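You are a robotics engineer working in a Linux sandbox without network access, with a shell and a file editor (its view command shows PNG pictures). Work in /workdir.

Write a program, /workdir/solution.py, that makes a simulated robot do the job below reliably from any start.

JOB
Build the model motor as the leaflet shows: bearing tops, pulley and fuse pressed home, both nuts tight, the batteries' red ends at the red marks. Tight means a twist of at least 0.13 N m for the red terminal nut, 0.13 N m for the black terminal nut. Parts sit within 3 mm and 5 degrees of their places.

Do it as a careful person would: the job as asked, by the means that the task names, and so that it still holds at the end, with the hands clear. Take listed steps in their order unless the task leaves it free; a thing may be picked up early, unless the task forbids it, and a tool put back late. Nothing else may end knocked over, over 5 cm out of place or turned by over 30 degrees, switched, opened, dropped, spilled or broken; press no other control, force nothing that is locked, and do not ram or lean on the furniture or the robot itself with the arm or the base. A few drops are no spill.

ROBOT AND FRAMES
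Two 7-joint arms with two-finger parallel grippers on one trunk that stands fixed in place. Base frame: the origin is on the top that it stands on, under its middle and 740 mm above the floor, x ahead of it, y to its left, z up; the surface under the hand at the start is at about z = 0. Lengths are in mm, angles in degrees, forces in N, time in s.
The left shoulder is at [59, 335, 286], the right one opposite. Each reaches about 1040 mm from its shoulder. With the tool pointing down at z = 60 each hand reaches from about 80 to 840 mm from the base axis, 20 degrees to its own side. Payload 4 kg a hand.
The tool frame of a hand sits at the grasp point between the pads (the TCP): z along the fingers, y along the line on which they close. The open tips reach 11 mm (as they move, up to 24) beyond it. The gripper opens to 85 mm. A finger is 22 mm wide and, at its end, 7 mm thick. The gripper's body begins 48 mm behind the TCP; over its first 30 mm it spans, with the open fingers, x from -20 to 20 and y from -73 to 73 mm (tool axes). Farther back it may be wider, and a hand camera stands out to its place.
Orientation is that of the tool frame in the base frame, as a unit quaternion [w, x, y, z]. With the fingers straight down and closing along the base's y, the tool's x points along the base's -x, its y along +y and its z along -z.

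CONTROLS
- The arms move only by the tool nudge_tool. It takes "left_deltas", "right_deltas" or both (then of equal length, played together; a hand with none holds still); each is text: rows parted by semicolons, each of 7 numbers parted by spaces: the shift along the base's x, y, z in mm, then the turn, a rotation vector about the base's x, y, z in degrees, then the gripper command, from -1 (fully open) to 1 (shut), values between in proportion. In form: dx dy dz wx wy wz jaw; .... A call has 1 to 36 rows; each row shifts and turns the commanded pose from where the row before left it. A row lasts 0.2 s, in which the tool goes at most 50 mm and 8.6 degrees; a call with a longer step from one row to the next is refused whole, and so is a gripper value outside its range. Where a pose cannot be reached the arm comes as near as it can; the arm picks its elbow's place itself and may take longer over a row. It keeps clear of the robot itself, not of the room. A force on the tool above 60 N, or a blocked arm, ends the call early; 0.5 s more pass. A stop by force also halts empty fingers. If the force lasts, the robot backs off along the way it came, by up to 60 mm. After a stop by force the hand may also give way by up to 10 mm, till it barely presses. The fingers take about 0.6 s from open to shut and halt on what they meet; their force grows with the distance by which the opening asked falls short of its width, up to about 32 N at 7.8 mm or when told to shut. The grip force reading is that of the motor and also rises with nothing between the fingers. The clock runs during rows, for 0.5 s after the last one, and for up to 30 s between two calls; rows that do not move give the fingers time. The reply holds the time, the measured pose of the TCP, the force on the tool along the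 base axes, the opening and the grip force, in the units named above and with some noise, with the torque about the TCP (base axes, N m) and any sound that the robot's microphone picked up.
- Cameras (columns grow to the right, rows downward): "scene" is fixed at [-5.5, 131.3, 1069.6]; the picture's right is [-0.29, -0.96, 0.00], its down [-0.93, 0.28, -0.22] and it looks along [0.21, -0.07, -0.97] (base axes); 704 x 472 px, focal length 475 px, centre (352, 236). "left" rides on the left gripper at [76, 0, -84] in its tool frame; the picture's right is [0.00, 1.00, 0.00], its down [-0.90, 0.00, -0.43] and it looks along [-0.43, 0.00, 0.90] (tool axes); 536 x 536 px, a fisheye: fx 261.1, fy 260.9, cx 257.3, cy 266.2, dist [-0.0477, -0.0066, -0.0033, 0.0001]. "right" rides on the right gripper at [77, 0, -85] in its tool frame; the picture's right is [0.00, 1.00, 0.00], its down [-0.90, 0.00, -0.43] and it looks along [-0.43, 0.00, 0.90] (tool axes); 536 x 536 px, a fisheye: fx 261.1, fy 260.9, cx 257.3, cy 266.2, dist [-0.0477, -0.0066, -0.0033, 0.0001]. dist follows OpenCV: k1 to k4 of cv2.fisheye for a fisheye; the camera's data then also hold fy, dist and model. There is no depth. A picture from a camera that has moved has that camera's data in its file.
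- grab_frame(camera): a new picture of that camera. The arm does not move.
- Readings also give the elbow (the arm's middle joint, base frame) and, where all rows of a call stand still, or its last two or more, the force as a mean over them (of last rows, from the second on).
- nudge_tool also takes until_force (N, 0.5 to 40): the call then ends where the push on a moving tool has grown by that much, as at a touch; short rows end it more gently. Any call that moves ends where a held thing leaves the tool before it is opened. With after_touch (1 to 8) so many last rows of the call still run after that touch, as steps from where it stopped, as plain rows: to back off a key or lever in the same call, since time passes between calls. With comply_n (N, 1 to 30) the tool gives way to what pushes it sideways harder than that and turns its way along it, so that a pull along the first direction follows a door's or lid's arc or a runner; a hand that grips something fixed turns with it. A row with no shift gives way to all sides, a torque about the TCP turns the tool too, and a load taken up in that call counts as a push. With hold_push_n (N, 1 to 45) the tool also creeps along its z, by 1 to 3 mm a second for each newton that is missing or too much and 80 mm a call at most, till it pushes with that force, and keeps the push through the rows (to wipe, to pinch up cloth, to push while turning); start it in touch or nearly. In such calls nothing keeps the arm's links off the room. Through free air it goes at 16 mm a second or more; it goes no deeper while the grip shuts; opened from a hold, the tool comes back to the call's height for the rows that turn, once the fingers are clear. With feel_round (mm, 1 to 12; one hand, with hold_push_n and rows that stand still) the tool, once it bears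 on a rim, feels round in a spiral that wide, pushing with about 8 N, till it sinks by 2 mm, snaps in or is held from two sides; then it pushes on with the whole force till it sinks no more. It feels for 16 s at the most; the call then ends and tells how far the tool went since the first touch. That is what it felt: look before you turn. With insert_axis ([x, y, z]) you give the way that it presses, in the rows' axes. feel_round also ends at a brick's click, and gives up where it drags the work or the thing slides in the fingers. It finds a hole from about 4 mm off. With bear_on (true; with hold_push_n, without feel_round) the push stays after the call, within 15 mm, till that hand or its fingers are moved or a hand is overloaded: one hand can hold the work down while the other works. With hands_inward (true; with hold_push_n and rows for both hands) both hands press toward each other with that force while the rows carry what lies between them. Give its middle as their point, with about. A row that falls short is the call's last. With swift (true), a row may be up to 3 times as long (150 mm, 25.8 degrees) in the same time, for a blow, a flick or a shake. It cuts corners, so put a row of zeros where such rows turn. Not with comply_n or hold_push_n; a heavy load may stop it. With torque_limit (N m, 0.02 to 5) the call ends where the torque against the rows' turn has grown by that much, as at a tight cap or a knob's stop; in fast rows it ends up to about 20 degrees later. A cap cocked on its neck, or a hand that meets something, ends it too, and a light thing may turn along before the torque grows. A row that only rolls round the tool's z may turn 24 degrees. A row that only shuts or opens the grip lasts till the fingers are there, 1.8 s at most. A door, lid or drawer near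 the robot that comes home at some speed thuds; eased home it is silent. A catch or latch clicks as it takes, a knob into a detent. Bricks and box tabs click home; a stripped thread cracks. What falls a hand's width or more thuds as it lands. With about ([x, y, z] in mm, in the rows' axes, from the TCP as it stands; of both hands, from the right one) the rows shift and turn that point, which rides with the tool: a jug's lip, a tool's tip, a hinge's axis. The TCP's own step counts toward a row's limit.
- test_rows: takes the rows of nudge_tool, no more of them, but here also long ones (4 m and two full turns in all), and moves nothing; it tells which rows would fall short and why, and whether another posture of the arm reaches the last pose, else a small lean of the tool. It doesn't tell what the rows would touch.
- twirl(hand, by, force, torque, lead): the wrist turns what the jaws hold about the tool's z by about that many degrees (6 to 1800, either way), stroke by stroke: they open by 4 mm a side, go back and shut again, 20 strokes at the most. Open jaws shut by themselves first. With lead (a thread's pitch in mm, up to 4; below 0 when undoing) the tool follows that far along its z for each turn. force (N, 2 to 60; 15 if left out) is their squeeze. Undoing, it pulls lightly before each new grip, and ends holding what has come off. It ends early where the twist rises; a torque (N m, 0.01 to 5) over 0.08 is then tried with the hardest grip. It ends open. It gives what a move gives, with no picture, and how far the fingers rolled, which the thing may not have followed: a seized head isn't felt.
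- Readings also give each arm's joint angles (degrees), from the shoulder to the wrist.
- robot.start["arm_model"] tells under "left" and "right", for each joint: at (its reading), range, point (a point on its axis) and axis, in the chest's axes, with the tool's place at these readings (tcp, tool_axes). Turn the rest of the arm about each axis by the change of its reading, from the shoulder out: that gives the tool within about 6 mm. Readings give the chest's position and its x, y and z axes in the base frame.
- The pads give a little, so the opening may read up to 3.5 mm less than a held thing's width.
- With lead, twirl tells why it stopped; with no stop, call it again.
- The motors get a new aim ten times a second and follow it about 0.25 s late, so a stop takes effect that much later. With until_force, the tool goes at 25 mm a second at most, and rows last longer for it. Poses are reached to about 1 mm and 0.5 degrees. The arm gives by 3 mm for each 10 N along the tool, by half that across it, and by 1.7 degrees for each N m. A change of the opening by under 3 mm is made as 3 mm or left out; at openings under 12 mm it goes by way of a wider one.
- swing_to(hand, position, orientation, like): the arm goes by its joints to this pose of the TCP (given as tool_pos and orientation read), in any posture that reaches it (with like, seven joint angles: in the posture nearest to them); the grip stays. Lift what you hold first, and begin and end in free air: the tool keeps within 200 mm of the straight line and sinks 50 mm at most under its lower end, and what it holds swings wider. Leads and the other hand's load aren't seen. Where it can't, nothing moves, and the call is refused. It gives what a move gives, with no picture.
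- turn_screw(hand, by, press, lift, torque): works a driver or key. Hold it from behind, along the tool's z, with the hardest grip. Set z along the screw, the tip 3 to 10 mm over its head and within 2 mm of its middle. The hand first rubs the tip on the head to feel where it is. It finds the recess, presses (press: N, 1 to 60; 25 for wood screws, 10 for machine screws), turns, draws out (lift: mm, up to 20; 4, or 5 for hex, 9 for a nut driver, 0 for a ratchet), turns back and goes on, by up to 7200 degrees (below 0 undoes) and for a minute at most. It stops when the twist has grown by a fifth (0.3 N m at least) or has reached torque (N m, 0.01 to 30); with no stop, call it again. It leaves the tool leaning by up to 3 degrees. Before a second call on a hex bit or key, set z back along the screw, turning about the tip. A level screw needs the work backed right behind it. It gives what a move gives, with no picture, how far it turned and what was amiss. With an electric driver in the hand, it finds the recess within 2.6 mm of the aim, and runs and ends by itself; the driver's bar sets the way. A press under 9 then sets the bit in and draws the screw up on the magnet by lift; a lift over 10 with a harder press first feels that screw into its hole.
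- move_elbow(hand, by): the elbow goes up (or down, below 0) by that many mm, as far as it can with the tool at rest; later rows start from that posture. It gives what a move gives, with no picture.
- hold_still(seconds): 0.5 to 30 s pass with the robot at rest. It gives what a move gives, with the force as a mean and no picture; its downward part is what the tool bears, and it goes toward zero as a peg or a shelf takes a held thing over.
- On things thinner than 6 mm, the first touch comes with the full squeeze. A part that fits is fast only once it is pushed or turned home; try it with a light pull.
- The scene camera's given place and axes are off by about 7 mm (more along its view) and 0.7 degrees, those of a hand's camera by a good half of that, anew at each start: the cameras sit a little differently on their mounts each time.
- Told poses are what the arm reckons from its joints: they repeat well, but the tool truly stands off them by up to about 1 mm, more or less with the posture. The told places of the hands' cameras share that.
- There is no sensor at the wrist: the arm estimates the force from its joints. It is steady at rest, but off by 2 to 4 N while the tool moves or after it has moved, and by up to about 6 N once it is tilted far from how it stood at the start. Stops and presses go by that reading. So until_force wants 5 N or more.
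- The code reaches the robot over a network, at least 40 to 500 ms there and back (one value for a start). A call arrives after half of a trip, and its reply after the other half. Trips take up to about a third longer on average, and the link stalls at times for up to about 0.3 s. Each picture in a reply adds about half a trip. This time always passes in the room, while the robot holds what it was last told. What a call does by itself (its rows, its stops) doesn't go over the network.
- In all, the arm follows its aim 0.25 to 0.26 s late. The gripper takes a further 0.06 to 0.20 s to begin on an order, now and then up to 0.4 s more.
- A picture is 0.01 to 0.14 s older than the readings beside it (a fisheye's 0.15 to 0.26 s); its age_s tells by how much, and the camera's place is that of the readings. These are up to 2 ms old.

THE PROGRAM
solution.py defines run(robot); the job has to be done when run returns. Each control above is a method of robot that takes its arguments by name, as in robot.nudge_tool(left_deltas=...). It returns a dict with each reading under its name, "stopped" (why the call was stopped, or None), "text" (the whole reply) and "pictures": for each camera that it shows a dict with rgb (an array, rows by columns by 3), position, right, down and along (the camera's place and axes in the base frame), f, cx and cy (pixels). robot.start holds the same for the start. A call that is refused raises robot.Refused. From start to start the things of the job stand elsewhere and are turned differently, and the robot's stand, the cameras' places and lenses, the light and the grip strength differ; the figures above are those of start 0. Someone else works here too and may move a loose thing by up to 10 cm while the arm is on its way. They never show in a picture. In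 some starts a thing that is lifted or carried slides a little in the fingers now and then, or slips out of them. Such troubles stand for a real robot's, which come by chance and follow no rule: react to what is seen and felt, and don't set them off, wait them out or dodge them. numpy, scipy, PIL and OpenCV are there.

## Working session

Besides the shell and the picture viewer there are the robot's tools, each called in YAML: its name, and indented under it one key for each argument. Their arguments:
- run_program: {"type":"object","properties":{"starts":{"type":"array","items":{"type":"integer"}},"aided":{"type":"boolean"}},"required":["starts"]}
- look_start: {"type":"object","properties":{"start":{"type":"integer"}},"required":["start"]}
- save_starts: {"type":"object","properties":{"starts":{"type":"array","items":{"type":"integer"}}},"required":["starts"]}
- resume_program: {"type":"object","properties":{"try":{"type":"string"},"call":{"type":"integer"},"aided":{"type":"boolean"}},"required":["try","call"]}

Start 0 reads:
time_s: 0.0
left_tool_pos: [425.2, 175.7, 287.0]
left_orientation: [0.0, 0.0, 1.0, 0.0]
left_wrist_force: [0.0, 0.0, 0.0]
left_ft_torque: [0.0, 0.0, 0.0]
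left_gripper_width: 85.3
left_grasp_force: 0.0
left_joint angles: [-7.5, 17.7, -40.2, 93.8, 11.9, 72.9, 145.1]
left_elbow: [182.0, 353.0, 687.8]
right_tool_pos: [427.8, -168.7, 278.2]
right_orientation: [0.002, 0.0, 1.0, 0.001]
right_wrist_force: [0.0, 0.0, 0.0]
right_ft_torque: [0.0, 0.0, 0.0]
right_gripper_width: 85.3
right_grasp_force: 0.2
right_joint angles: [-10.4, 20.3, -46.4, 94.1, 15.3, 72.0, 141.0]
right_elbow: [198.0, -363.0, 682.1]
chest position: [0.0, 0.0, 285.9]
chest axes: [[1.0, 0.0, 0.0], [0.0, 1.0, 0.0], [0.0, 0.0, 1.0]]
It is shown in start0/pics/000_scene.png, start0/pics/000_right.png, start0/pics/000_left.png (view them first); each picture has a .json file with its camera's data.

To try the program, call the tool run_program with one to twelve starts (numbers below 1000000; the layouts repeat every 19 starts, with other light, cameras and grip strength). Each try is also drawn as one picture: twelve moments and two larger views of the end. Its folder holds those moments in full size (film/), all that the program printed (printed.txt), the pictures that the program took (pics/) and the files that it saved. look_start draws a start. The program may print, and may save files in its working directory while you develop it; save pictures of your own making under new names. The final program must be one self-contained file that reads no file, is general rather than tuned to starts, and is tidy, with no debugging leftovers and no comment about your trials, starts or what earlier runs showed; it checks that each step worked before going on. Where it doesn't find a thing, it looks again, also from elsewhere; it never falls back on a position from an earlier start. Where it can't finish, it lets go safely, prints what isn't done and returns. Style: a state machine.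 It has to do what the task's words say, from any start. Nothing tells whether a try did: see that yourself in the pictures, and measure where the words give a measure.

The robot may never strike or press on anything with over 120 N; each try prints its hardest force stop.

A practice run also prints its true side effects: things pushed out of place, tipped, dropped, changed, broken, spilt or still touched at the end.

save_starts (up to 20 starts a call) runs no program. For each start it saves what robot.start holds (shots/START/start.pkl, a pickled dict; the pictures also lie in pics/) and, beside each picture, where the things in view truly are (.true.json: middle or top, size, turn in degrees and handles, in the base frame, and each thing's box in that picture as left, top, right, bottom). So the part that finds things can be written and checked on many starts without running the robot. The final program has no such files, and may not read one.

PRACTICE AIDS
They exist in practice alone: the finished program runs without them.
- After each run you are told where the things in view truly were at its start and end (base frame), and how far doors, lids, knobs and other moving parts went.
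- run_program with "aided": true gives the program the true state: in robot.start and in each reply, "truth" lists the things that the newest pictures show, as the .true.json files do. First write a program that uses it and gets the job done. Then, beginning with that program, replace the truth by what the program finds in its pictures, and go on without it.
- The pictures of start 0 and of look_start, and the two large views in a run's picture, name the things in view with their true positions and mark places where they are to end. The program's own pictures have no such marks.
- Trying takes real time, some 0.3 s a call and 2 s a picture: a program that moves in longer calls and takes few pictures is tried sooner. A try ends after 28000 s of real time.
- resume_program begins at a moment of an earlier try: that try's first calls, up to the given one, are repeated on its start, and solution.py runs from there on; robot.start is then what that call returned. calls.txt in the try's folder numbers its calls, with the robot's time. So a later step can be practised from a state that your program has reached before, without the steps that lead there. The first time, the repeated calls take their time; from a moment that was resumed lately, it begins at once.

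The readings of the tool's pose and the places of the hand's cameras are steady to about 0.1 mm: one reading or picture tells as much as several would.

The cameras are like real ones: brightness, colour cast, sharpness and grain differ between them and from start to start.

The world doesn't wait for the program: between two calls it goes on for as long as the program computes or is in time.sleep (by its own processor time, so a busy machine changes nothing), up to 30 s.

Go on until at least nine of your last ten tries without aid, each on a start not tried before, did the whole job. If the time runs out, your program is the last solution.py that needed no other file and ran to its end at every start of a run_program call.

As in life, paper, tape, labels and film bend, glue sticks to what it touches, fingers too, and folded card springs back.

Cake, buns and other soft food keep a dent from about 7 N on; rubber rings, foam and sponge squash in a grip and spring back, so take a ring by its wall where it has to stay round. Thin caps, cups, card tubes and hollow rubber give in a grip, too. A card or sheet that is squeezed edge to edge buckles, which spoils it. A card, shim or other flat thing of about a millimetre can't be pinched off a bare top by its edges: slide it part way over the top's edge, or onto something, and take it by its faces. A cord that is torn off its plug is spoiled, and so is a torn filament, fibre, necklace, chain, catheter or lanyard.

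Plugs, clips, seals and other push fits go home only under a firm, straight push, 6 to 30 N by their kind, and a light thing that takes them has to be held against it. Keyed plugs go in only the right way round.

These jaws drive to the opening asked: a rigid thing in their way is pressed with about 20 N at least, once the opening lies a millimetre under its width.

```bash
cd /workdir; ls -laR . | head -50; cat start0/pics/*.json; nproc; free -g; python3 -c "import cv2, scipy, numpy; print(cv2.__version__, scipy.__version__, numpy.__version__)"; python3 --version; pip list 2>/dev/null
```

```text
.:
total 16
drwxr-xr-x  4 agent agent 4096 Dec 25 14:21 .
drwxr-xr-x 22 root  root  4096 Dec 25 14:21 ..
drwxr-xr-x  2 agent agent 4096 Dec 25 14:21 pics
drwxr-xr-x  3 agent agent 4096 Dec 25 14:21 start0

./pics:
total 8
drwxr-xr-x 2 agent agent 4096 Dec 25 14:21 .
drwxr-xr-x 4 agent agent 4096 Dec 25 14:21 ..

./start0:
total 12
drwxr-xr-x 3 agent agent 4096 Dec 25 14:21 .
drwxr-xr-x 4 agent agent 4096 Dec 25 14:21 ..
drwxr-xr-x 2 agent agent 4096 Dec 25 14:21 pics

./start0/pics:
total 1284
drwxr-xr-x 2 agent agent   4096 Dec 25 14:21 .
drwxr-xr-x 3 agent agent   4096 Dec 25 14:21 ..
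-rw-r--r-- 1 agent agent    270 Jan  1  1970 000_left.json
-rw-r--r-- 1 agent agent 343434 Jan  1  1970 000_left.png
-rw-r--r-- 1 agent agent    270 Jan  1  1970 000_right.json
-rw-r--r-- 1 agent agent 404560 Jan  1  1970 000_right.png
-rw-r--r-- 1 agent agent    195 Jan  1  1970 000_scene.json
-rw-r--r-- 1 agent agent 542411 Jan  1  1970 000_scene.png
{"position": [348.4, 175.8, 371.4], "right": [-0.0011, 1.0, 0.0007], "down": [0.9024, 0.0007, 0.4309], "along": [0.4309, 0.0011, -0.9024], "f": 261.1, "cx": 257.3, "cy": 266.2, "fy": 260.9, "dist": [-0.0477, -0.0066, -0.0033, 0.0001], "model": "fisheye", "age_s": 0.231}{"position": [350.2, -168.8, 363.3], "right": [-0.0009, 1.0, 0.001], "down": [0.9009, 0.0004, 0.4339], "along": [0.4339, 0.0013, -0.9009], "f": 261.1, "cx": 257.3, "cy": 266.2, "fy": 260.9, "dist": [-0.0477, -0.0066, -0.0033, 0.0001], "model": "fisheye", "age_s": 0.204}{"position": [-5.5, 131.3, 1069.6], "right": [-0.2925, -0.9563, 0.0], "down": [-0.9318, 0.285, -0.2248], "along": [0.2149, -0.0657, -0.9744], "f": 474.8, "cx": 352.0, "cy": 236.0, "age_s": 0.068}2
               total        used        free      shared  buff/cache   available
Mem:               3           0           3           0           0           3
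Swap:              0           0           0
4.12.0 1.16.1 2.3.5
Python 3.13.15
```

View /workdir/start0/pics/000_scene.png

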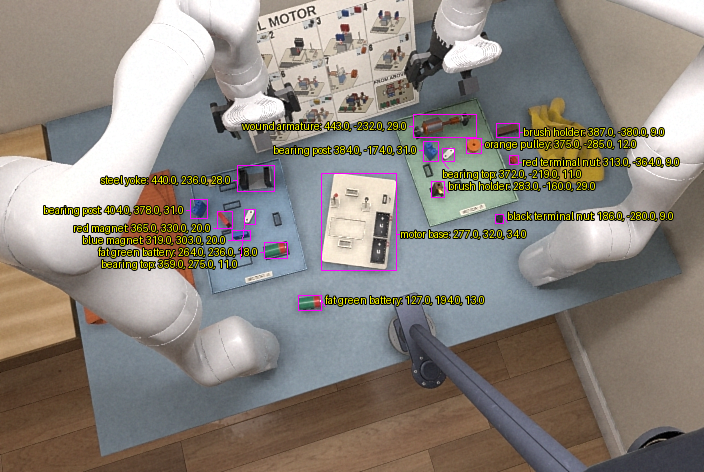

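View /workdir/start0/pics/000_left.png

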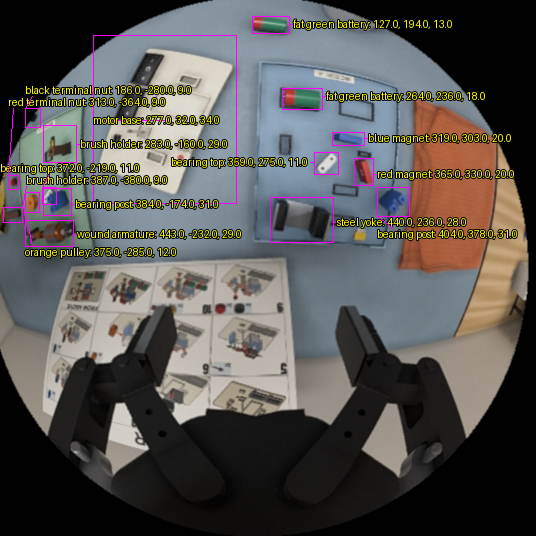

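View /workdir/start0/pics/000_right.png

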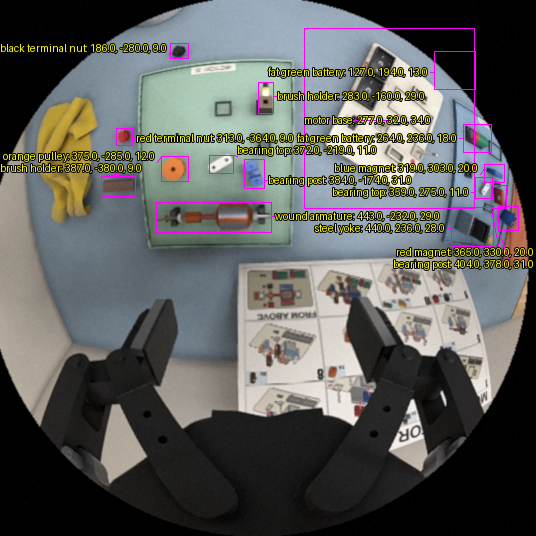

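save_starts:
  starts: [0,1,2,3,4,5,6,7,8,9,10,11,12,13,14,15,16,17,18]

```text
shots/0: start.pkl, pics/000_scene.true.json, pics/000_right.true.json, pics/000_left.true.json
shots/1: start.pkl, pics/000_scene.true.json, pics/000_right.true.json, pics/000_left.true.json
shots/2: start.pkl, pics/000_scene.true.json, pics/000_right.true.json, pics/000_left.true.json
shots/3: start.pkl, pics/000_scene.true.json, pics/000_right.true.json, pics/000_left.true.json
shots/4: start.pkl, pics/000_scene.true.json, pics/000_right.true.json, pics/000_left.true.json
shots/5: start.pkl, pics/000_scene.true.json, pics/000_right.true.json, pics/000_left.true.json
shots/6: start.pkl, pics/000_scene.true.json, pics/000_right.true.json, pics/000_left.true.json
shots/7: start.pkl, pics/000_scene.true.json, pics/000_right.true.json, pics/000_left.true.json
shots/8: start.pkl, pics/000_scene.true.json, pics/000_right.true.json, pics/000_left.true.json
shots/9: start.pkl, pics/000_scene.true.json, pics/000_right.true.json, pics/000_left.true.json
shots/10: start.pkl, pics/000_scene.true.json, pics/000_right.true.json, pics/000_left.true.json
shots/11: start.pkl, pics/000_scene.true.json, pics/000_right.true.json, pics/000_left.true.json
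shots/12: start.pkl, pics/000_scene.true.json, pics/000_right.true.json, pics/000_left.true.json
shots/13: start.pkl, pics/000_scene.true.json, pics/000_right.true.json, pics/000_left.true.json
shots/14: start.pkl, pics/000_scene.true.json, pics/000_right.true.json, pics/000_left.true.json
shots/15: start.pkl, pics/000_scene.true.json, pics/000_right.true.json, pics/000_left.true.json
shots/16: start.pkl, pics/000_scene.true.json, pics/000_right.true.json, pics/000_left.true.json
shots/17: start.pkl, pics/000_scene.true.json, pics/000_right.true.json, pics/000_left.true.json
shots/18: start.pkl, pics/000_scene.true.json, pics/000_right.true.json, pics/000_left.true.json
```

look_start:
  start: 1

```text
time_s: 0.0
left_tool_pos: [420.9, 185.1, 343.6]
left_orientation: [0.0, 0.0, 1.0, 0.0]
left_wrist_force: [0.0, 0.0, 0.0]
left_ft_torque: [0.0, 0.0, 0.0]
left_gripper_width: 85.1
left_grasp_force: 0.1
left_joint angles: [-8.6, 14.3, -39.3, 86.8, 9.0, 82.2, 148.9]
left_elbow: [157.1, 352.0, 695.0]
right_tool_pos: [437.6, -144.1, 350.8]
right_orientation: [0.0, 0.001, 1.0, 0.0]
right_wrist_force: [0.0, 0.0, 0.0]
right_ft_torque: [0.0, 0.0, 0.0]
right_gripper_width: 85.1
right_grasp_force: 0.0
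right_joint angles: [3.3, 17.7, -32.1, 80.2, 9.3, 84.7, 145.0]
right_elbow: [184.9, -329.0, 688.1]
chest position: [-0.1, -0.1, 285.8]
chest axes: [[1.0, 0.0004, 0.0], [-0.0004, 1.0, 0.0], [0.0, 0.0, 1.0]]
pictures: runs/002_start1/pics/000_scene.png, runs/002_start1/pics/000_right.png, runs/002_start1/pics/000_left.png
```

```bash
cd /workdir; ls shots/0 shots/0/pics; cat shots/0/pics/000_scene.true.json; echo; python3 -c "
import pickle
d=pickle.load(open('shots/0/start.pkl','rb'))
for k,v in d.items():
    if k=='pictures':
        for c,p in v.items(): print(c,{a:(b if a!='rgb' else b.shape) for a,b in p.items()})
    else: print(k,repr(v))
"
```

```text
shots/0:
pics
start.pkl

shots/0/pics:
000_left.json
000_left.png
000_left.true.json
000_right.json
000_right.png
000_right.true.json
000_scene.json
000_scene.png
000_scene.true.json
{"time_s": 0.0, "things": [{"name": "motor base", "centre": [277.0, 32.0, 34.0], "size": [216.0, 150.0, 67.0], "yaw": -24.0, "tilt": 0, "foot_top_z": [0.0, 67.0], "box": [321, 173, 396, 270]}, {"name": "steel yoke", "centre": [440.0, 236.0, 28.0], "size": [40.0, 77.0, 45.0], "yaw": 170.0, "tilt": 0, "foot_top_z": [5.0, 50.0], "box": [237, 165, 274, 191]}, {"name": "red magnet", "centre": [365.0, 330.0, 20.0], "size": [34.0, 10.0, 30.0], "yaw": -158.0, "tilt": 0, "foot_top_z": [5.0, 35.0], "box": [217, 211, 232, 228]}, {"name": "blue magnet", "centre": [319.0, 303.0, 20.0], "size": [34.0, 10.0, 30.0], "yaw": -94.0, "tilt": 0, "foot_top_z": [5.0, 35.0], "box": [232, 230, 250, 240]}, {"name": "bearing post", "centre": [404.0, 378.0, 31.0], "size": [14.0, 32.0, 53.0], "yaw": 50.0, "tilt": 0, "foot_top_z": [5.0, 58.0], "box": [190, 199, 207, 218]}, {"name": "bearing post", "centre": [384.0, -174.0, 31.0], "size": [14.0, 32.0, 53.0], "yaw":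 109.0, "tilt": 0, "foot_top_z": [5.0, 58.0], "box": [423, 141, 438, 161]}, {"name": "wound armature", "centre": [443.0, -232.0, 29.0], "size": [38.0, 38.0, 158.0], "yaw": -98.0, "tilt": 90, "foot_top_z": [10.0, 48.0], "box": [413, 114, 476, 137]}, {"name": "brush holder", "centre": [283.0, -160.0, 29.0], "size": [16.0, 35.0, 48.0], "yaw": -90.0, "tilt": 0, "foot_top_z": [5.0, 53.0], "box": [431, 181, 444, 197]}, {"name": "brush holder", "centre": [387.0, -380.0, 9.0], "size": [16.0, 35.0, 48.0], "yaw": -9.0, "tilt": 65, "foot_top_z": [-17.0, 35.0], "box": [496, 123, 519, 137]}, {"name": "fat green battery", "centre": [127.0, 194.0, 13.0], "size": [50.0, 26.0, 26.0], "yaw": -99.0, "tilt": 0, "foot_top_z": [0.0, 26.0], "box": [298, 295, 321, 310]}, {"name": "fat green battery", "centre": [264.0, 236.0, 18.0], "size": [50.0, 26.0, 26.0], "yaw": -92.0, "tilt": 0, "foot_top_z": [5.0, 31.0], "box": [264, 242, 287, 258]}, {"name": "bearing top", "centre": [359.0, 275.0, 11.0], "size": [13.0, 32.0, 12.0], "yaw": 49.0, "tilt": 0, "foot_top_z": [5.0, 17.0], "box": [244, 209, 255, 224]}, {"name": "bearing top", "centre": [372.0, -219.0, 11.0], "size": [13.0, 32.0, 12.0], "yaw": -152.0, "tilt": 0, "foot_top_z": [5.0, 17.0], "box": [442, 148, 454, 161]}, {"name": "orange pulley", "centre": [375.0, -285.0, 12.0], "size": [31.0, 33.0, 13.0], "yaw": -90.0, "tilt": 0, "foot_top_z": [5.0, 18.0], "box": [466, 138, 481, 153]}, {"name": "red terminal nut", "centre": [313.0, -364.0, 9.0], "size": [18.0, 19.0, 14.0], "yaw": 9.0, "tilt": 90, "foot_top_z": [-4.0, 22.0], "box": [509, 155, 518, 164]}, {"name": "black terminal nut", "centre": [186.0, -280.0, 9.0], "size": [18.0, 19.0, 14.0], "yaw": -27.0, "tilt": 90, "foot_top_z": [-4.0, 22.0], "box": [495, 214, 503, 223]}]}
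stopped None
text 'time_s: 0.0\nleft_tool_pos: [425.2, 175.7, 287.0]\nleft_orientation: [0.0, 0.0, 1.0, 0.0]\nleft_wrist_force: [0.0, 0.0, 0.0]\nleft_ft_torque: [0.0, 0.0, 0.0]\nleft_gripper_width: 85.3\nleft_grasp_force: 0.0\nleft_joint angles: [-7.5, 17.7, -40.2, 93.8, 11.9, 72.9, 145.1]\nleft_elbow: [182.0, 353.0, 687.8]\nright_tool_pos: [427.8, -168.7, 278.2]\nright_orientation: [0.002, 0.0, 1.0, 0.001]\nright_wrist_force: [0.0, 0.0, 0.0]\nright_ft_torque: [0.0, 0.0, 0.0]\nright_gripper_width: 85.3\nright_grasp_force: 0.2\nright_joint angles: [-10.4, 20.3, -46.4, 94.1, 15.3, 72.0, 141.0]\nright_elbow: [198.0, -363.0, 682.1]\nchest position: [0.0, 0.0, 285.9]\nchest axes: [[1.0, 0.0, 0.0], [0.0, 1.0, 0.0], [0.0, 0.0, 1.0]]'
time_s 0.0
left_tool_pos [425.2, 175.7, 287.0]
left_orientation [0.0, 0.0, 1.0, 0.0]
left_wrist_force [0.0, 0.0, 0.0]
left_ft_torque [0.0, 0.0, 0.0]
left_gripper_width 85.3
left_grasp_force 0.0
left_joint angles [-7.5, 17.7, -40.2, 93.8, 11.9, 72.9, 145.1]
left_elbow [182.0, 353.0, 687.8]
right_tool_pos [427.8, -168.7, 278.2]
right_orientation [0.002, 0.0, 1.0, 0.001]
right_wrist_force [0.0, 0.0, 0.0]
right_ft_torque [0.0, 0.0, 0.0]
right_gripper_width 85.3
right_grasp_force 0.2
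right_joint angles [-10.4, 20.3, -46.4, 94.1, 15.3, 72.0, 141.0]
right_elbow [198.0, -363.0, 682.1]
chest position [0.0, 0.0, 285.9]
chest axes [[1.0, 0.0, 0.0], [0.0, 1.0, 0.0], [0.0, 0.0, 1.0]]
scene {'position': array([  -5.5,  131.3, 1069.6]), 'right': array([-0.2925, -0.9563,  0.    ]), 'down': array([-0.9318,  0.285 , -0.2248]), 'along': array([ 0.2149, -0.0657, -0.9744]), 'f': 474.8, 'cx': 352.0, 'cy': 236.0, 'age_s': 0.068, 'rgb': (472, 704, 3)}
right {'position': array([ 350.2, -168.8,  363.3]), 'right': array([-9.e-04,  1.e+00,  1.e-03]), 'down': array([9.009e-01, 4.000e-04, 4.339e-01]), 'along': array([ 0.4339,  0.0013, -0.9009]), 'f': 261.1, 'cx': 257.3, 'cy': 266.2, 'fy': 260.9, 'dist': array([-0.0477, -0.0066, -0.0033,  0.0001]), 'model': 'fisheye', 'age_s': 0.204, 'rgb': (536, 536, 3)}
left {'position': array([348.4, 175.8, 371.4]), 'right': array([-1.1e-03,  1.0e+00,  7.0e-04]), 'down': array([9.024e-01, 7.000e-04, 4.309e-01]), 'along': array([ 0.4309,  0.0011, -0.9024]), 'f': 261.1, 'cx': 257.3, 'cy': 266.2, 'fy': 260.9, 'dist': array([-0.0477, -0.0066, -0.0033,  0.0001]), 'model': 'fisheye', 'age_s': 0.231, 'rgb': (536, 536, 3)}
arm_model {'left': {'at': [-7.53, 17.71, -40.24, 93.78, 11.89, 72.89, 145.1], 'range': [[-175.0, 175.0], [-126.0, 126.0], [-175.0, 175.0], [2.0, 145.0], [-175.0, 175.0], [-117.0, 117.0], [-175.0, 175.0]], 'point': [[60.0, 330.0, -128.3], [59.3, 335.3, 0.0], [121.9, 350.0, 200.5], [182.1, 353.1, 402.1], [342.2, 233.8, 342.0], [425.2, 175.8, 310.8], [425.1, 175.7, 143.4]], 'axis': [[0.0, 0.0, -1.0], [-0.131, 0.9914, 0.0], [0.3015, 0.0398, 0.9526], [0.5101, 0.8374, -0.1964], [0.784, -0.5466, -0.2944], [0.572, 0.8203, 0.0004], [0.0001, 0.0004, -1.0]], 'slides': [False, False, False, False, False, False, False], 'tcp': [425.1, 175.8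, 1.3], 'tool_axes': [[-1.0, -0.0001, -0.0001], [-0.0001, 1.0, 0.0004], [0.0001, 0.0004, -1.0]]}, 'right': {'at': [-10.35, 20.26, -46.38, 94.08, 15.34, 72.04, 141.03], 'range': [[-175.0, 175.0], [-126.0, 126.0], [-175.0, 175.0], [2.0, 145.0], [-175.0, 175.0], [-117.0, 117.0], [-175.0, 175.0]], 'point': [[60.0, -330.0, -128.3], [59.0, -335.3, 0.0], [129.6, -354.6, 197.4], [197.8, -362.6, 396.4], [348.6, -232.7, 334.4], [427.0, -169.2, 302.0], [427.4, -168.9, 134.6]], 'axis': [[0.0, 0.0, 1.0], [0.1797, 0.9837, 0.0], [-0.3407, 0.0622, -0.9381], [-0.5441, 0.8007, 0.2507], [-0.7405, -0.5987, 0.3051], [-0.629, 0.7774, -0.0013], [-0.0034, -0.0011, 1.0]], 'slides': [False, False, False, False, False, False, False], 'tcp': [427.9, -168.7, -7.5], 'tool_axes': [[-1.0, -0.0002, -0.0034], [-0.0002, 1.0, 0.0011], [0.0034, 0.0011, -1.0]]}}
```

View /workdir/runs/002_start1/pics/000_scene.png

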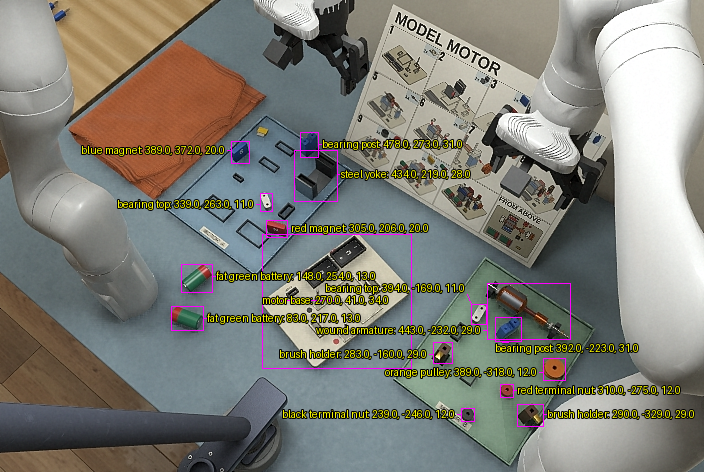

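```bash
cd /workdir; python3 -c "
import json,pickle
for s in range(19):
    th={}
    print('== start',s)
    d=pickle.load(open(f'shots/{s}/start.pkl','rb'))
    p=d['pictures']['scene']; print('  scene',p['position'],p['f'],p['rgb'].shape, d['pictures']['left']['f'],d['pictures']['left']['rgb'].shape, d['left_tool_pos'],d['right_tool_pos'])
    for c in ['scene','left','right']:
        for t in json.load(open(f'shots/{s}/pics/000_{c}.true.json'))['things']:
            th[(t['name'],tuple(t['centre']))]=t
    print('  '+'; '.join(f\"{k[0].split()[-1] if k[0].split()[-1] not in ('nut','magnet') else k[0].split()[0]+k[0].split()[-1][0]} {[int(x) for x in t['centre']]} y{int(t['yaw'])}\"+(f\" t{t['tilt']}\" if t['tilt'] else '') for k,t in sorted(th.items())))
"
```

```text
== start 0
  scene [  -5.5  131.3 1069.6] 474.8 (472, 704, 3) 261.1 (536, 536, 3) [425.2, 175.7, 287.0] [427.8, -168.7, 278.2]
  post [384, -174, 31] y109; post [404, 378, 31] y50; top [359, 275, 11] y49; top [372, -219, 11] y-152; blackn [186, -280, 9] y-27 t90; bluem [319, 303, 20] y-94; holder [283, -160, 29] y-90; holder [387, -380, 9] y-9 t65; battery [127, 194, 13] y-99; battery [264, 236, 18] y-92; base [277, 32, 34] y-24; pulley [375, -285, 12] y-90; redm [365, 330, 20] y-158; redn [313, -364, 9] y9 t90; yoke [440, 236, 28] y170; armature [443, -232, 29] y-98 t90
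== start 1
  scene [ -62.5 -227.3 1048.7] 645.6 (472, 704, 3) 261.1 (536, 536, 3) [420.9, 185.1, 343.6] [437.6, -144.1, 350.8]
  post [392, -223, 31] y-109; post [478, 273, 31] y84; top [339, 263, 11] y150; top [394, -169, 11] y-85; blackn [239, -246, 12] y160; bluem [389, 372, 20] y-5; holder [283, -160, 29] y-90; holder [290, -329, 29] y-18; battery [83, 217, 13] y107; battery [148, 254, 13] y-8; base [270, 41, 34] y167; pulley [389, -318, 12] y75; redm [305, 206, 20] y-69; redn [310, -275, 12] y-90; yoke [434, 219, 28] y-90; armature [443, -232, 29] y-97 t90
== start 2
  scene [  20.8   26.7 1079.7] 609.1 (472, 704, 3) 261.1 (536, 536, 3) [415.6, 197.6, 275.6] [448.6, -99.7, 307.7]
  post [329, -141, 31] y89; post [357, 431, 31] y90; top [281, -190, 11] y79; top [301, 353, 11] y-48; blackn [45, -228, 7] y-8; bluem [270, 270, 20] y62; holder [233, -165, 29] y-90; holder [233, -110, 29] y-90; battery [68, 239, 13] y158; battery [225, 375, 18] y-90; base [209, 58, 34] y-13; pulley [307, -252, 12] y21; redm [446, 462, 15] y175; redn [257, -301, 7] y93; yoke [383, 278, 28] y-90; armature [393, -182, 29] y-97 t90
== start 3
  scene [-232.1  308.7  720.8] 648.4 (472, 704, 3) 261.1 (536, 536, 3) [540.8, -50.1, 319.3] [426.1, -520.2, 254.5]
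  post [292, -8, 31] y-81; post [385, -396, 26] y-67; top [314, -64, 11] y19; top [374, -540, 11] y-134; blackn [91, -570, 7] y-168; bluem [471, 77, 20] y-151; holder [284, -515, 29] y-90; holder [284, -460, 29] y-90; battery [127, -105, 13] y-71; battery [275, -62, 18] y-90; base [336, -259, 34] y-9; pulley [363, -617, 12] y-23; redm [462, -14, 20] y11; redn [310, -575, 12] y-90; yoke [433, -72, 28] y-90; armature [443, -532, 29] y-96 t90
== start 4
  scene [-134.    -9.9 1085.8] 548.8 (472, 704, 3) 261.1 (536, 536, 3) [535.8, 91.2, 252.5] [256.2, -607.5, 263.0]
  post [297, 170, 32] y-90; post [344, -274, 31] y-167; top [300, -247, 11] y138; top [300, 251, 11] y71; blackn [143, -333, 9] y90 t90; bluem [302, 329, 20] y-121; holder [249, -396, 24] y128; holder [395, -159, 24] y-99; battery [99, 184, 13] y68; battery [184, 266, 18] y72 t7; base [217, -11, 34] y-175; pulley [308, -370, 12] y99; redm [263, 271, 20] y87; redn [260, -325, 12] y-90; yoke [383, 178, 28] y-90; armature [393, -282, 29] y-98 t90
== start 5
  scene [158.  776.7 661.9] 554.3 (472, 704, 3) 261.1 (536, 536, 3) [476.7, 260.6, 298.7] [426.5, -173.1, 290.4]
  post [303, -93, 26] y51; post [404, 280, 31] y25; top [313, 227, 11] y15; top [356, -201, 11] y-37; blackn [104, -261, 7] y40; bluem [330, 300, 20] y-6; holder [283, -215, 29] y-90; holder [283, -160, 29] y-90; battery [242, 211, 18] y-62; battery [243, 374, 18] y145; base [282, 55, 34] y-178; pulley [375, -319, 12] y-36; redm [443, 168, 15] y170; redn [310, -275, 12] y-90; yoke [433, 228, 28] y-90; armature [443, -232, 29] y-97 t90
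== start 6
  scene [ -56.4   34.3 1063.2] 482.2 (472, 704, 3) 261.1 (536, 536, 3) [455.6, 63.5, 266.8] [370.3, -272.8, 353.6]
  post [251, 286, 31] y163; post [334, -95, 7] y-100 t90; top [277, 234, 11] y132; top [297, -262, 11] y-90; blackn [210, -431, 9] y144 t90; bluem [424, 273, 20] y79; holder [233, -210, 29] y-90; holder [350, -397, 24] y132; battery [43, 231, 13] y43; battery [67, 170, 13] y179; base [219, -5, 34] y-30; pulley [325, -335, 12] y-90; redm [390, 295, 20] y96; redn [255, -377, 12] y68 t3; yoke [383, 178, 28] y-90; armature [393, -282, 29] y-82 t90
== start 7
  scene [  25.6  -57.8 1020.1] 566.8 (472, 704, 3) 261.1 (536, 536, 3) [538.8, 69.6, 318.5] [457.0, -294.2, 262.1]
  post [384, -329, 31] y97; post [440, 234, 31] y151; top [327, 148, 11] y-3; top [398, -267, 11] y17; blackn [226, -332, 13] y-90 t8; bluem [335, 249, 20] y-124; holder [284, -315, 29] y-90; holder [284, -260, 29] y-90; battery [235, 136, 18] y-107; battery [244, 274, 18] y91; base [283, -94, 34] y173; pulley [352, -396, 12] y9; redm [333, 286, 20] y-1; redn [299, -372, 12] y24; yoke [395, 142, 28] y172; armature [443, -332, 29] y-95 t90
== start 8
  scene [-127.2  319.3  828.5] 487.8 (472, 704, 3) 261.1 (536, 536, 3) [376.6, 12.8, 249.9] [477.0, -479.6, 316.7]
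  post [310, 17, 27] y112 t1; post [338, -246, 12] y-127 t91; top [369, 162, 11] y-4; top [381, -336, 11] y67; blackn [244, -467, 12] y-160; bluem [380, 212, 20] y110; holder [283, -310, 29] y-90; holder [308, -447, 29] y72; battery [100, 77, 13] y-163; battery [275, 175, 18] y-90; base [302, -133, 34] y-11; pulley [375, -435, 12] y-90; redm [431, 154, 20] y44; redn [288, -405, 12] y11; yoke [433, 78, 28] y-90; armature [443, -382, 29] y-97 t90
== start 9
  scene [ 96.7 756.1 595.9] 509.4 (472, 704, 3) 261.1 (536, 536, 3) [427.5, 169.8, 348.9] [479.0, -256.0, 332.6]
  post [305, 269, 31] y-21; post [347, -160, 32] y-90; top [349, -229, 11] y71; top [382, 282, 11] y129; blackn [242, -315, 12] y43; bluem [505, 317, 15] y81; holder [283, -215, 29] y-90; holder [304, -281, 29] y129; battery [250, 286, 18] y-179 t47; battery [275, 325, 18] y-90; base [327, 15, 34] y-99; pulley [375, -285, 12] y-90; redm [288, 384, 20] y155; redn [296, -352, 9] y-148 t47; yoke [433, 228, 28] y-90; armature [443, -232, 29] y-98 t90
== start 10
  scene [ -67.5 -100.1 1025.8] 648.4 (472, 704, 3) 261.1 (536, 536, 3) [424.6, 177.2, 310.0] [469.9, -273.0, 305.6]
  post [315, -105, 26] y-103; post [486, 342, 31] y-3; top [347, -212, 11] y-90; top [361, 305, 11] y-96; blackn [230, -304, 12] y-134; bluem [314, 293, 20] y153; holder [283, -215, 29] y-90; holder [283, -160, 29] y-90; battery [157, 209, 13] y38; battery [275, 238, 18] y-90; base [333, 44, 34] y-99; pulley [383, -317, 12] y-68; redm [338, 250, 20] y71; redn [328, -265, 12] y-170; yoke [435, 218, 28] y96; armature [443, -232, 29] y-96 t90
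== start 11
  scene [-116.6  -52.4 1026.1] 648.4 (472, 704, 3) 261.1 (536, 536, 3) [446.5, 110.4, 312.5] [522.3, -386.0, 296.0]
  post [344, -255, 31] y25; post [456, 244, 26] y-177; top [276, -307, 11] y-11; top [296, 259, 11] y-179; blackn [232, -400, 9] y12 t34; bluem [319, 201, 20] y-89; holder [233, -210, 29] y-90; holder [234, -265, 29] y-90; battery [100, 237, 13] y-71 t165; battery [204, 334, 18] y-141; base [222, -18, 34] y-62; pulley [325, -323, 12] y-44; redm [321, 324, 20] y-93; redn [257, -356, 12] y-1; yoke [376, 190, 28] y-89; armature [393, -282, 29] y-97 t90
== start 12
  scene [  28.  -158.5  987.5] 556.7 (472, 704, 3) 261.1 (536, 536, 3) [448.8, 306.0, 252.8] [445.5, -111.1, 327.3]
  post [382, 291, 31] y-36; post [390, -113, 31] y8; top [318, 372, 11] y179; top [374, -174, 11] y-93; blackn [168, -197, 7] y69; bluem [313, 278, 20] y-39; holder [283, -165, 29] y-90; holder [446, -51, 8] y-125 t90; battery [153, 425, 13] y113; battery [246, 360, 18] y-92; base [281, 60, 34] y14; pulley [361, -269, 12] y-106; redm [397, 429, 20] y64; redn [310, -225, 12] y-90; yoke [444, 279, 28] y-3; armature [443, -182, 29] y-96 t90
== start 13
  scene [ -77.5  -24.3 1114.6] 509.5 (472, 704, 3) 261.1 (536, 536, 3) [458.9, 30.9, 251.8] [456.1, -430.3, 282.7]
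  post [393, -344, 31] y-65; post [416, 181, 31] y-166; top [312, 159, 11] y3; top [347, -312, 11] y-90; blackn [204, -450, 7] y158; bluem [342, 208, 20] y-14; holder [284, -315, 29] y-90; holder [284, -260, 29] y-90; battery [53, 240, 13] y157; battery [275, 138, 18] y-90; base [283, -87, 34] y-88; pulley [348, -388, 12] y-99; redm [324, 259, 20] y100; redn [323, -522, 9] y-89 t90; yoke [433, 128, 28] y-90; armature [443, -332, 29] y-137 t90
== start 14
  scene [  -3.9   -2.3 1117.3] 425.3 (472, 704, 3) 261.1 (536, 536, 3) [440.3, 133.8, 271.5] [454.6, -296.1, 336.4]
  post [322, 242, 31] y114; post [331, -202, 31] y-68; top [261, 209, 11] y173; top [297, -262, 11] y-90; blackn [195, -309, 12] y-67; bluem [429, 323, 20] y-117; holder [233, -210, 29] y-90; holder [361, -398, 24] y115; battery [14, 193, 13] y26; battery [59, 126, 13] y174; base [279, -8, 34] y-14; pulley [325, -335, 12] y-90; redm [405, 265, 20] y-90; redn [243, -360, 12] y156; yoke [392, 183, 28] y-33; armature [393, -282, 29] y-97 t90
== start 15
  scene [-192.3 -302.7  874.4] 639.0 (472, 704, 3) 261.1 (536, 536, 3) [482.1, 249.9, 264.3] [484.2, -246.1, 267.1]
  post [297, 220, 32] y-90; post [349, -208, 31] y-161; top [273, 260, 11] y-31; top [296, -231, 11] y-105; blackn [236, -282, 12] y37; bluem [340, 305, 20] y-88; holder [233, -160, 29] y-90; holder [282, -272, 29] y-3; battery [111, 237, 13] y-71; battery [186, 334, 18] y-104; base [280, 38, 34] y-96; pulley [325, -285, 12] y-90; redm [376, 279, 20] y-119; redn [284, -282, 12] y-95; yoke [383, 228, 28] y-90; armature [393, -232, 29] y-98 t90
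== start 16
  scene [-216.6  567.8  665. ] 602.7 (472, 704, 3) 261.1 (536, 536, 3) [541.0, 52.4, 343.2] [426.3, -336.4, 259.4]
  post [371, -325, 31] y-148; post [436, 280, 31] y120; top [337, -339, 11] y-2; top [358, 158, 11] y-31; blackn [236, -368, 12] y117; bluem [474, 235, 20] y149; holder [283, -260, 29] y-90; holder [284, -315, 29] y-90; battery [101, 191, 13] y-107; battery [170, 83, 13] y72; base [288, -87, 34] y-157; pulley [389, -408, 12] y44; redm [417, 68, 15] y-154; redn [340, -409, 12] y-137; yoke [433, 128, 28] y-90; armature [443, -332, 29] y-98 t90
== start 17
  scene [ -21.7  -51.3 1079.7] 648.4 (472, 704, 3) 261.1 (536, 536, 3) [441.6, 127.0, 311.4] [540.5, -421.7, 252.5]
  post [242, 331, 31] y100; post [313, -105, 16] y25 t90; top [254, 174, 11] y39; top [334, -272, 11] y-159; blackn [197, -299, 12] y-23; bluem [281, 309, 20] y92; holder [234, -265, 29] y-90; holder [253, -364, 29] y-107; battery [72, 189, 13] y-57; battery [191, 175, 18] y-74; base [218, 10, 34] y4; pulley [311, -367, 12] y-95; redm [400, 221, 20] y-7; redn [286, -325, 12] y89; yoke [383, 178, 28] y-90; armature [393, -282, 29] y-98 t90
== start 18
  scene [  79.9   69.5 1077.7] 494.2 (472, 704, 3) 261.1 (536, 536, 3) [478.9, 257.4, 288.3] [491.9, -232.3, 276.0]
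  post [392, -152, 31] y-45; post [467, 345, 31] y95; top [347, -212, 11] y-90; top [347, 273, 11] y-90; blackn [58, -244, 7] y-150; bluem [313, 355, 20] y-31; holder [283, -160, 29] y-90; holder [295, -295, 29] y110; battery [123, 226, 13] y29; battery [257, 283, 18] y-17 t5; base [266, 45, 34] y155; pulley [375, -285, 12] y-90; redm [395, 381, 20] y43; redn [294, -379, 9] y-24 t90; yoke [435, 242, 28] y66; armature [443, -232, 29] y-90 t90
```

```bash
cd /workdir; mkdir -p tmp; python3 -c "
import pickle,numpy as np,cv2
ims=[]
for s in range(19):
    d=pickle.load(open(f'shots/{s}/start.pkl','rb'))
    im=d['pictures']['scene']['rgb'][:,:,::-1].copy()
    im=cv2.resize(im,(704,472))
    cv2.putText(im,str(s),(10,30),0,1,(0,0,255),2)
    ims.append(im)
ims.append(ims[0]*0)
for k in range(0,4):
    sub=(ims+[ims[-1]]*6)[k*6:k*6+6]
    cv2.imwrite(f'tmp/scenes{k}.jpg',np.vstack([np.hstack(sub[i*2:i*2+2]) for i in range(3)]),[1,92])
"
```

```text
(no output)
```

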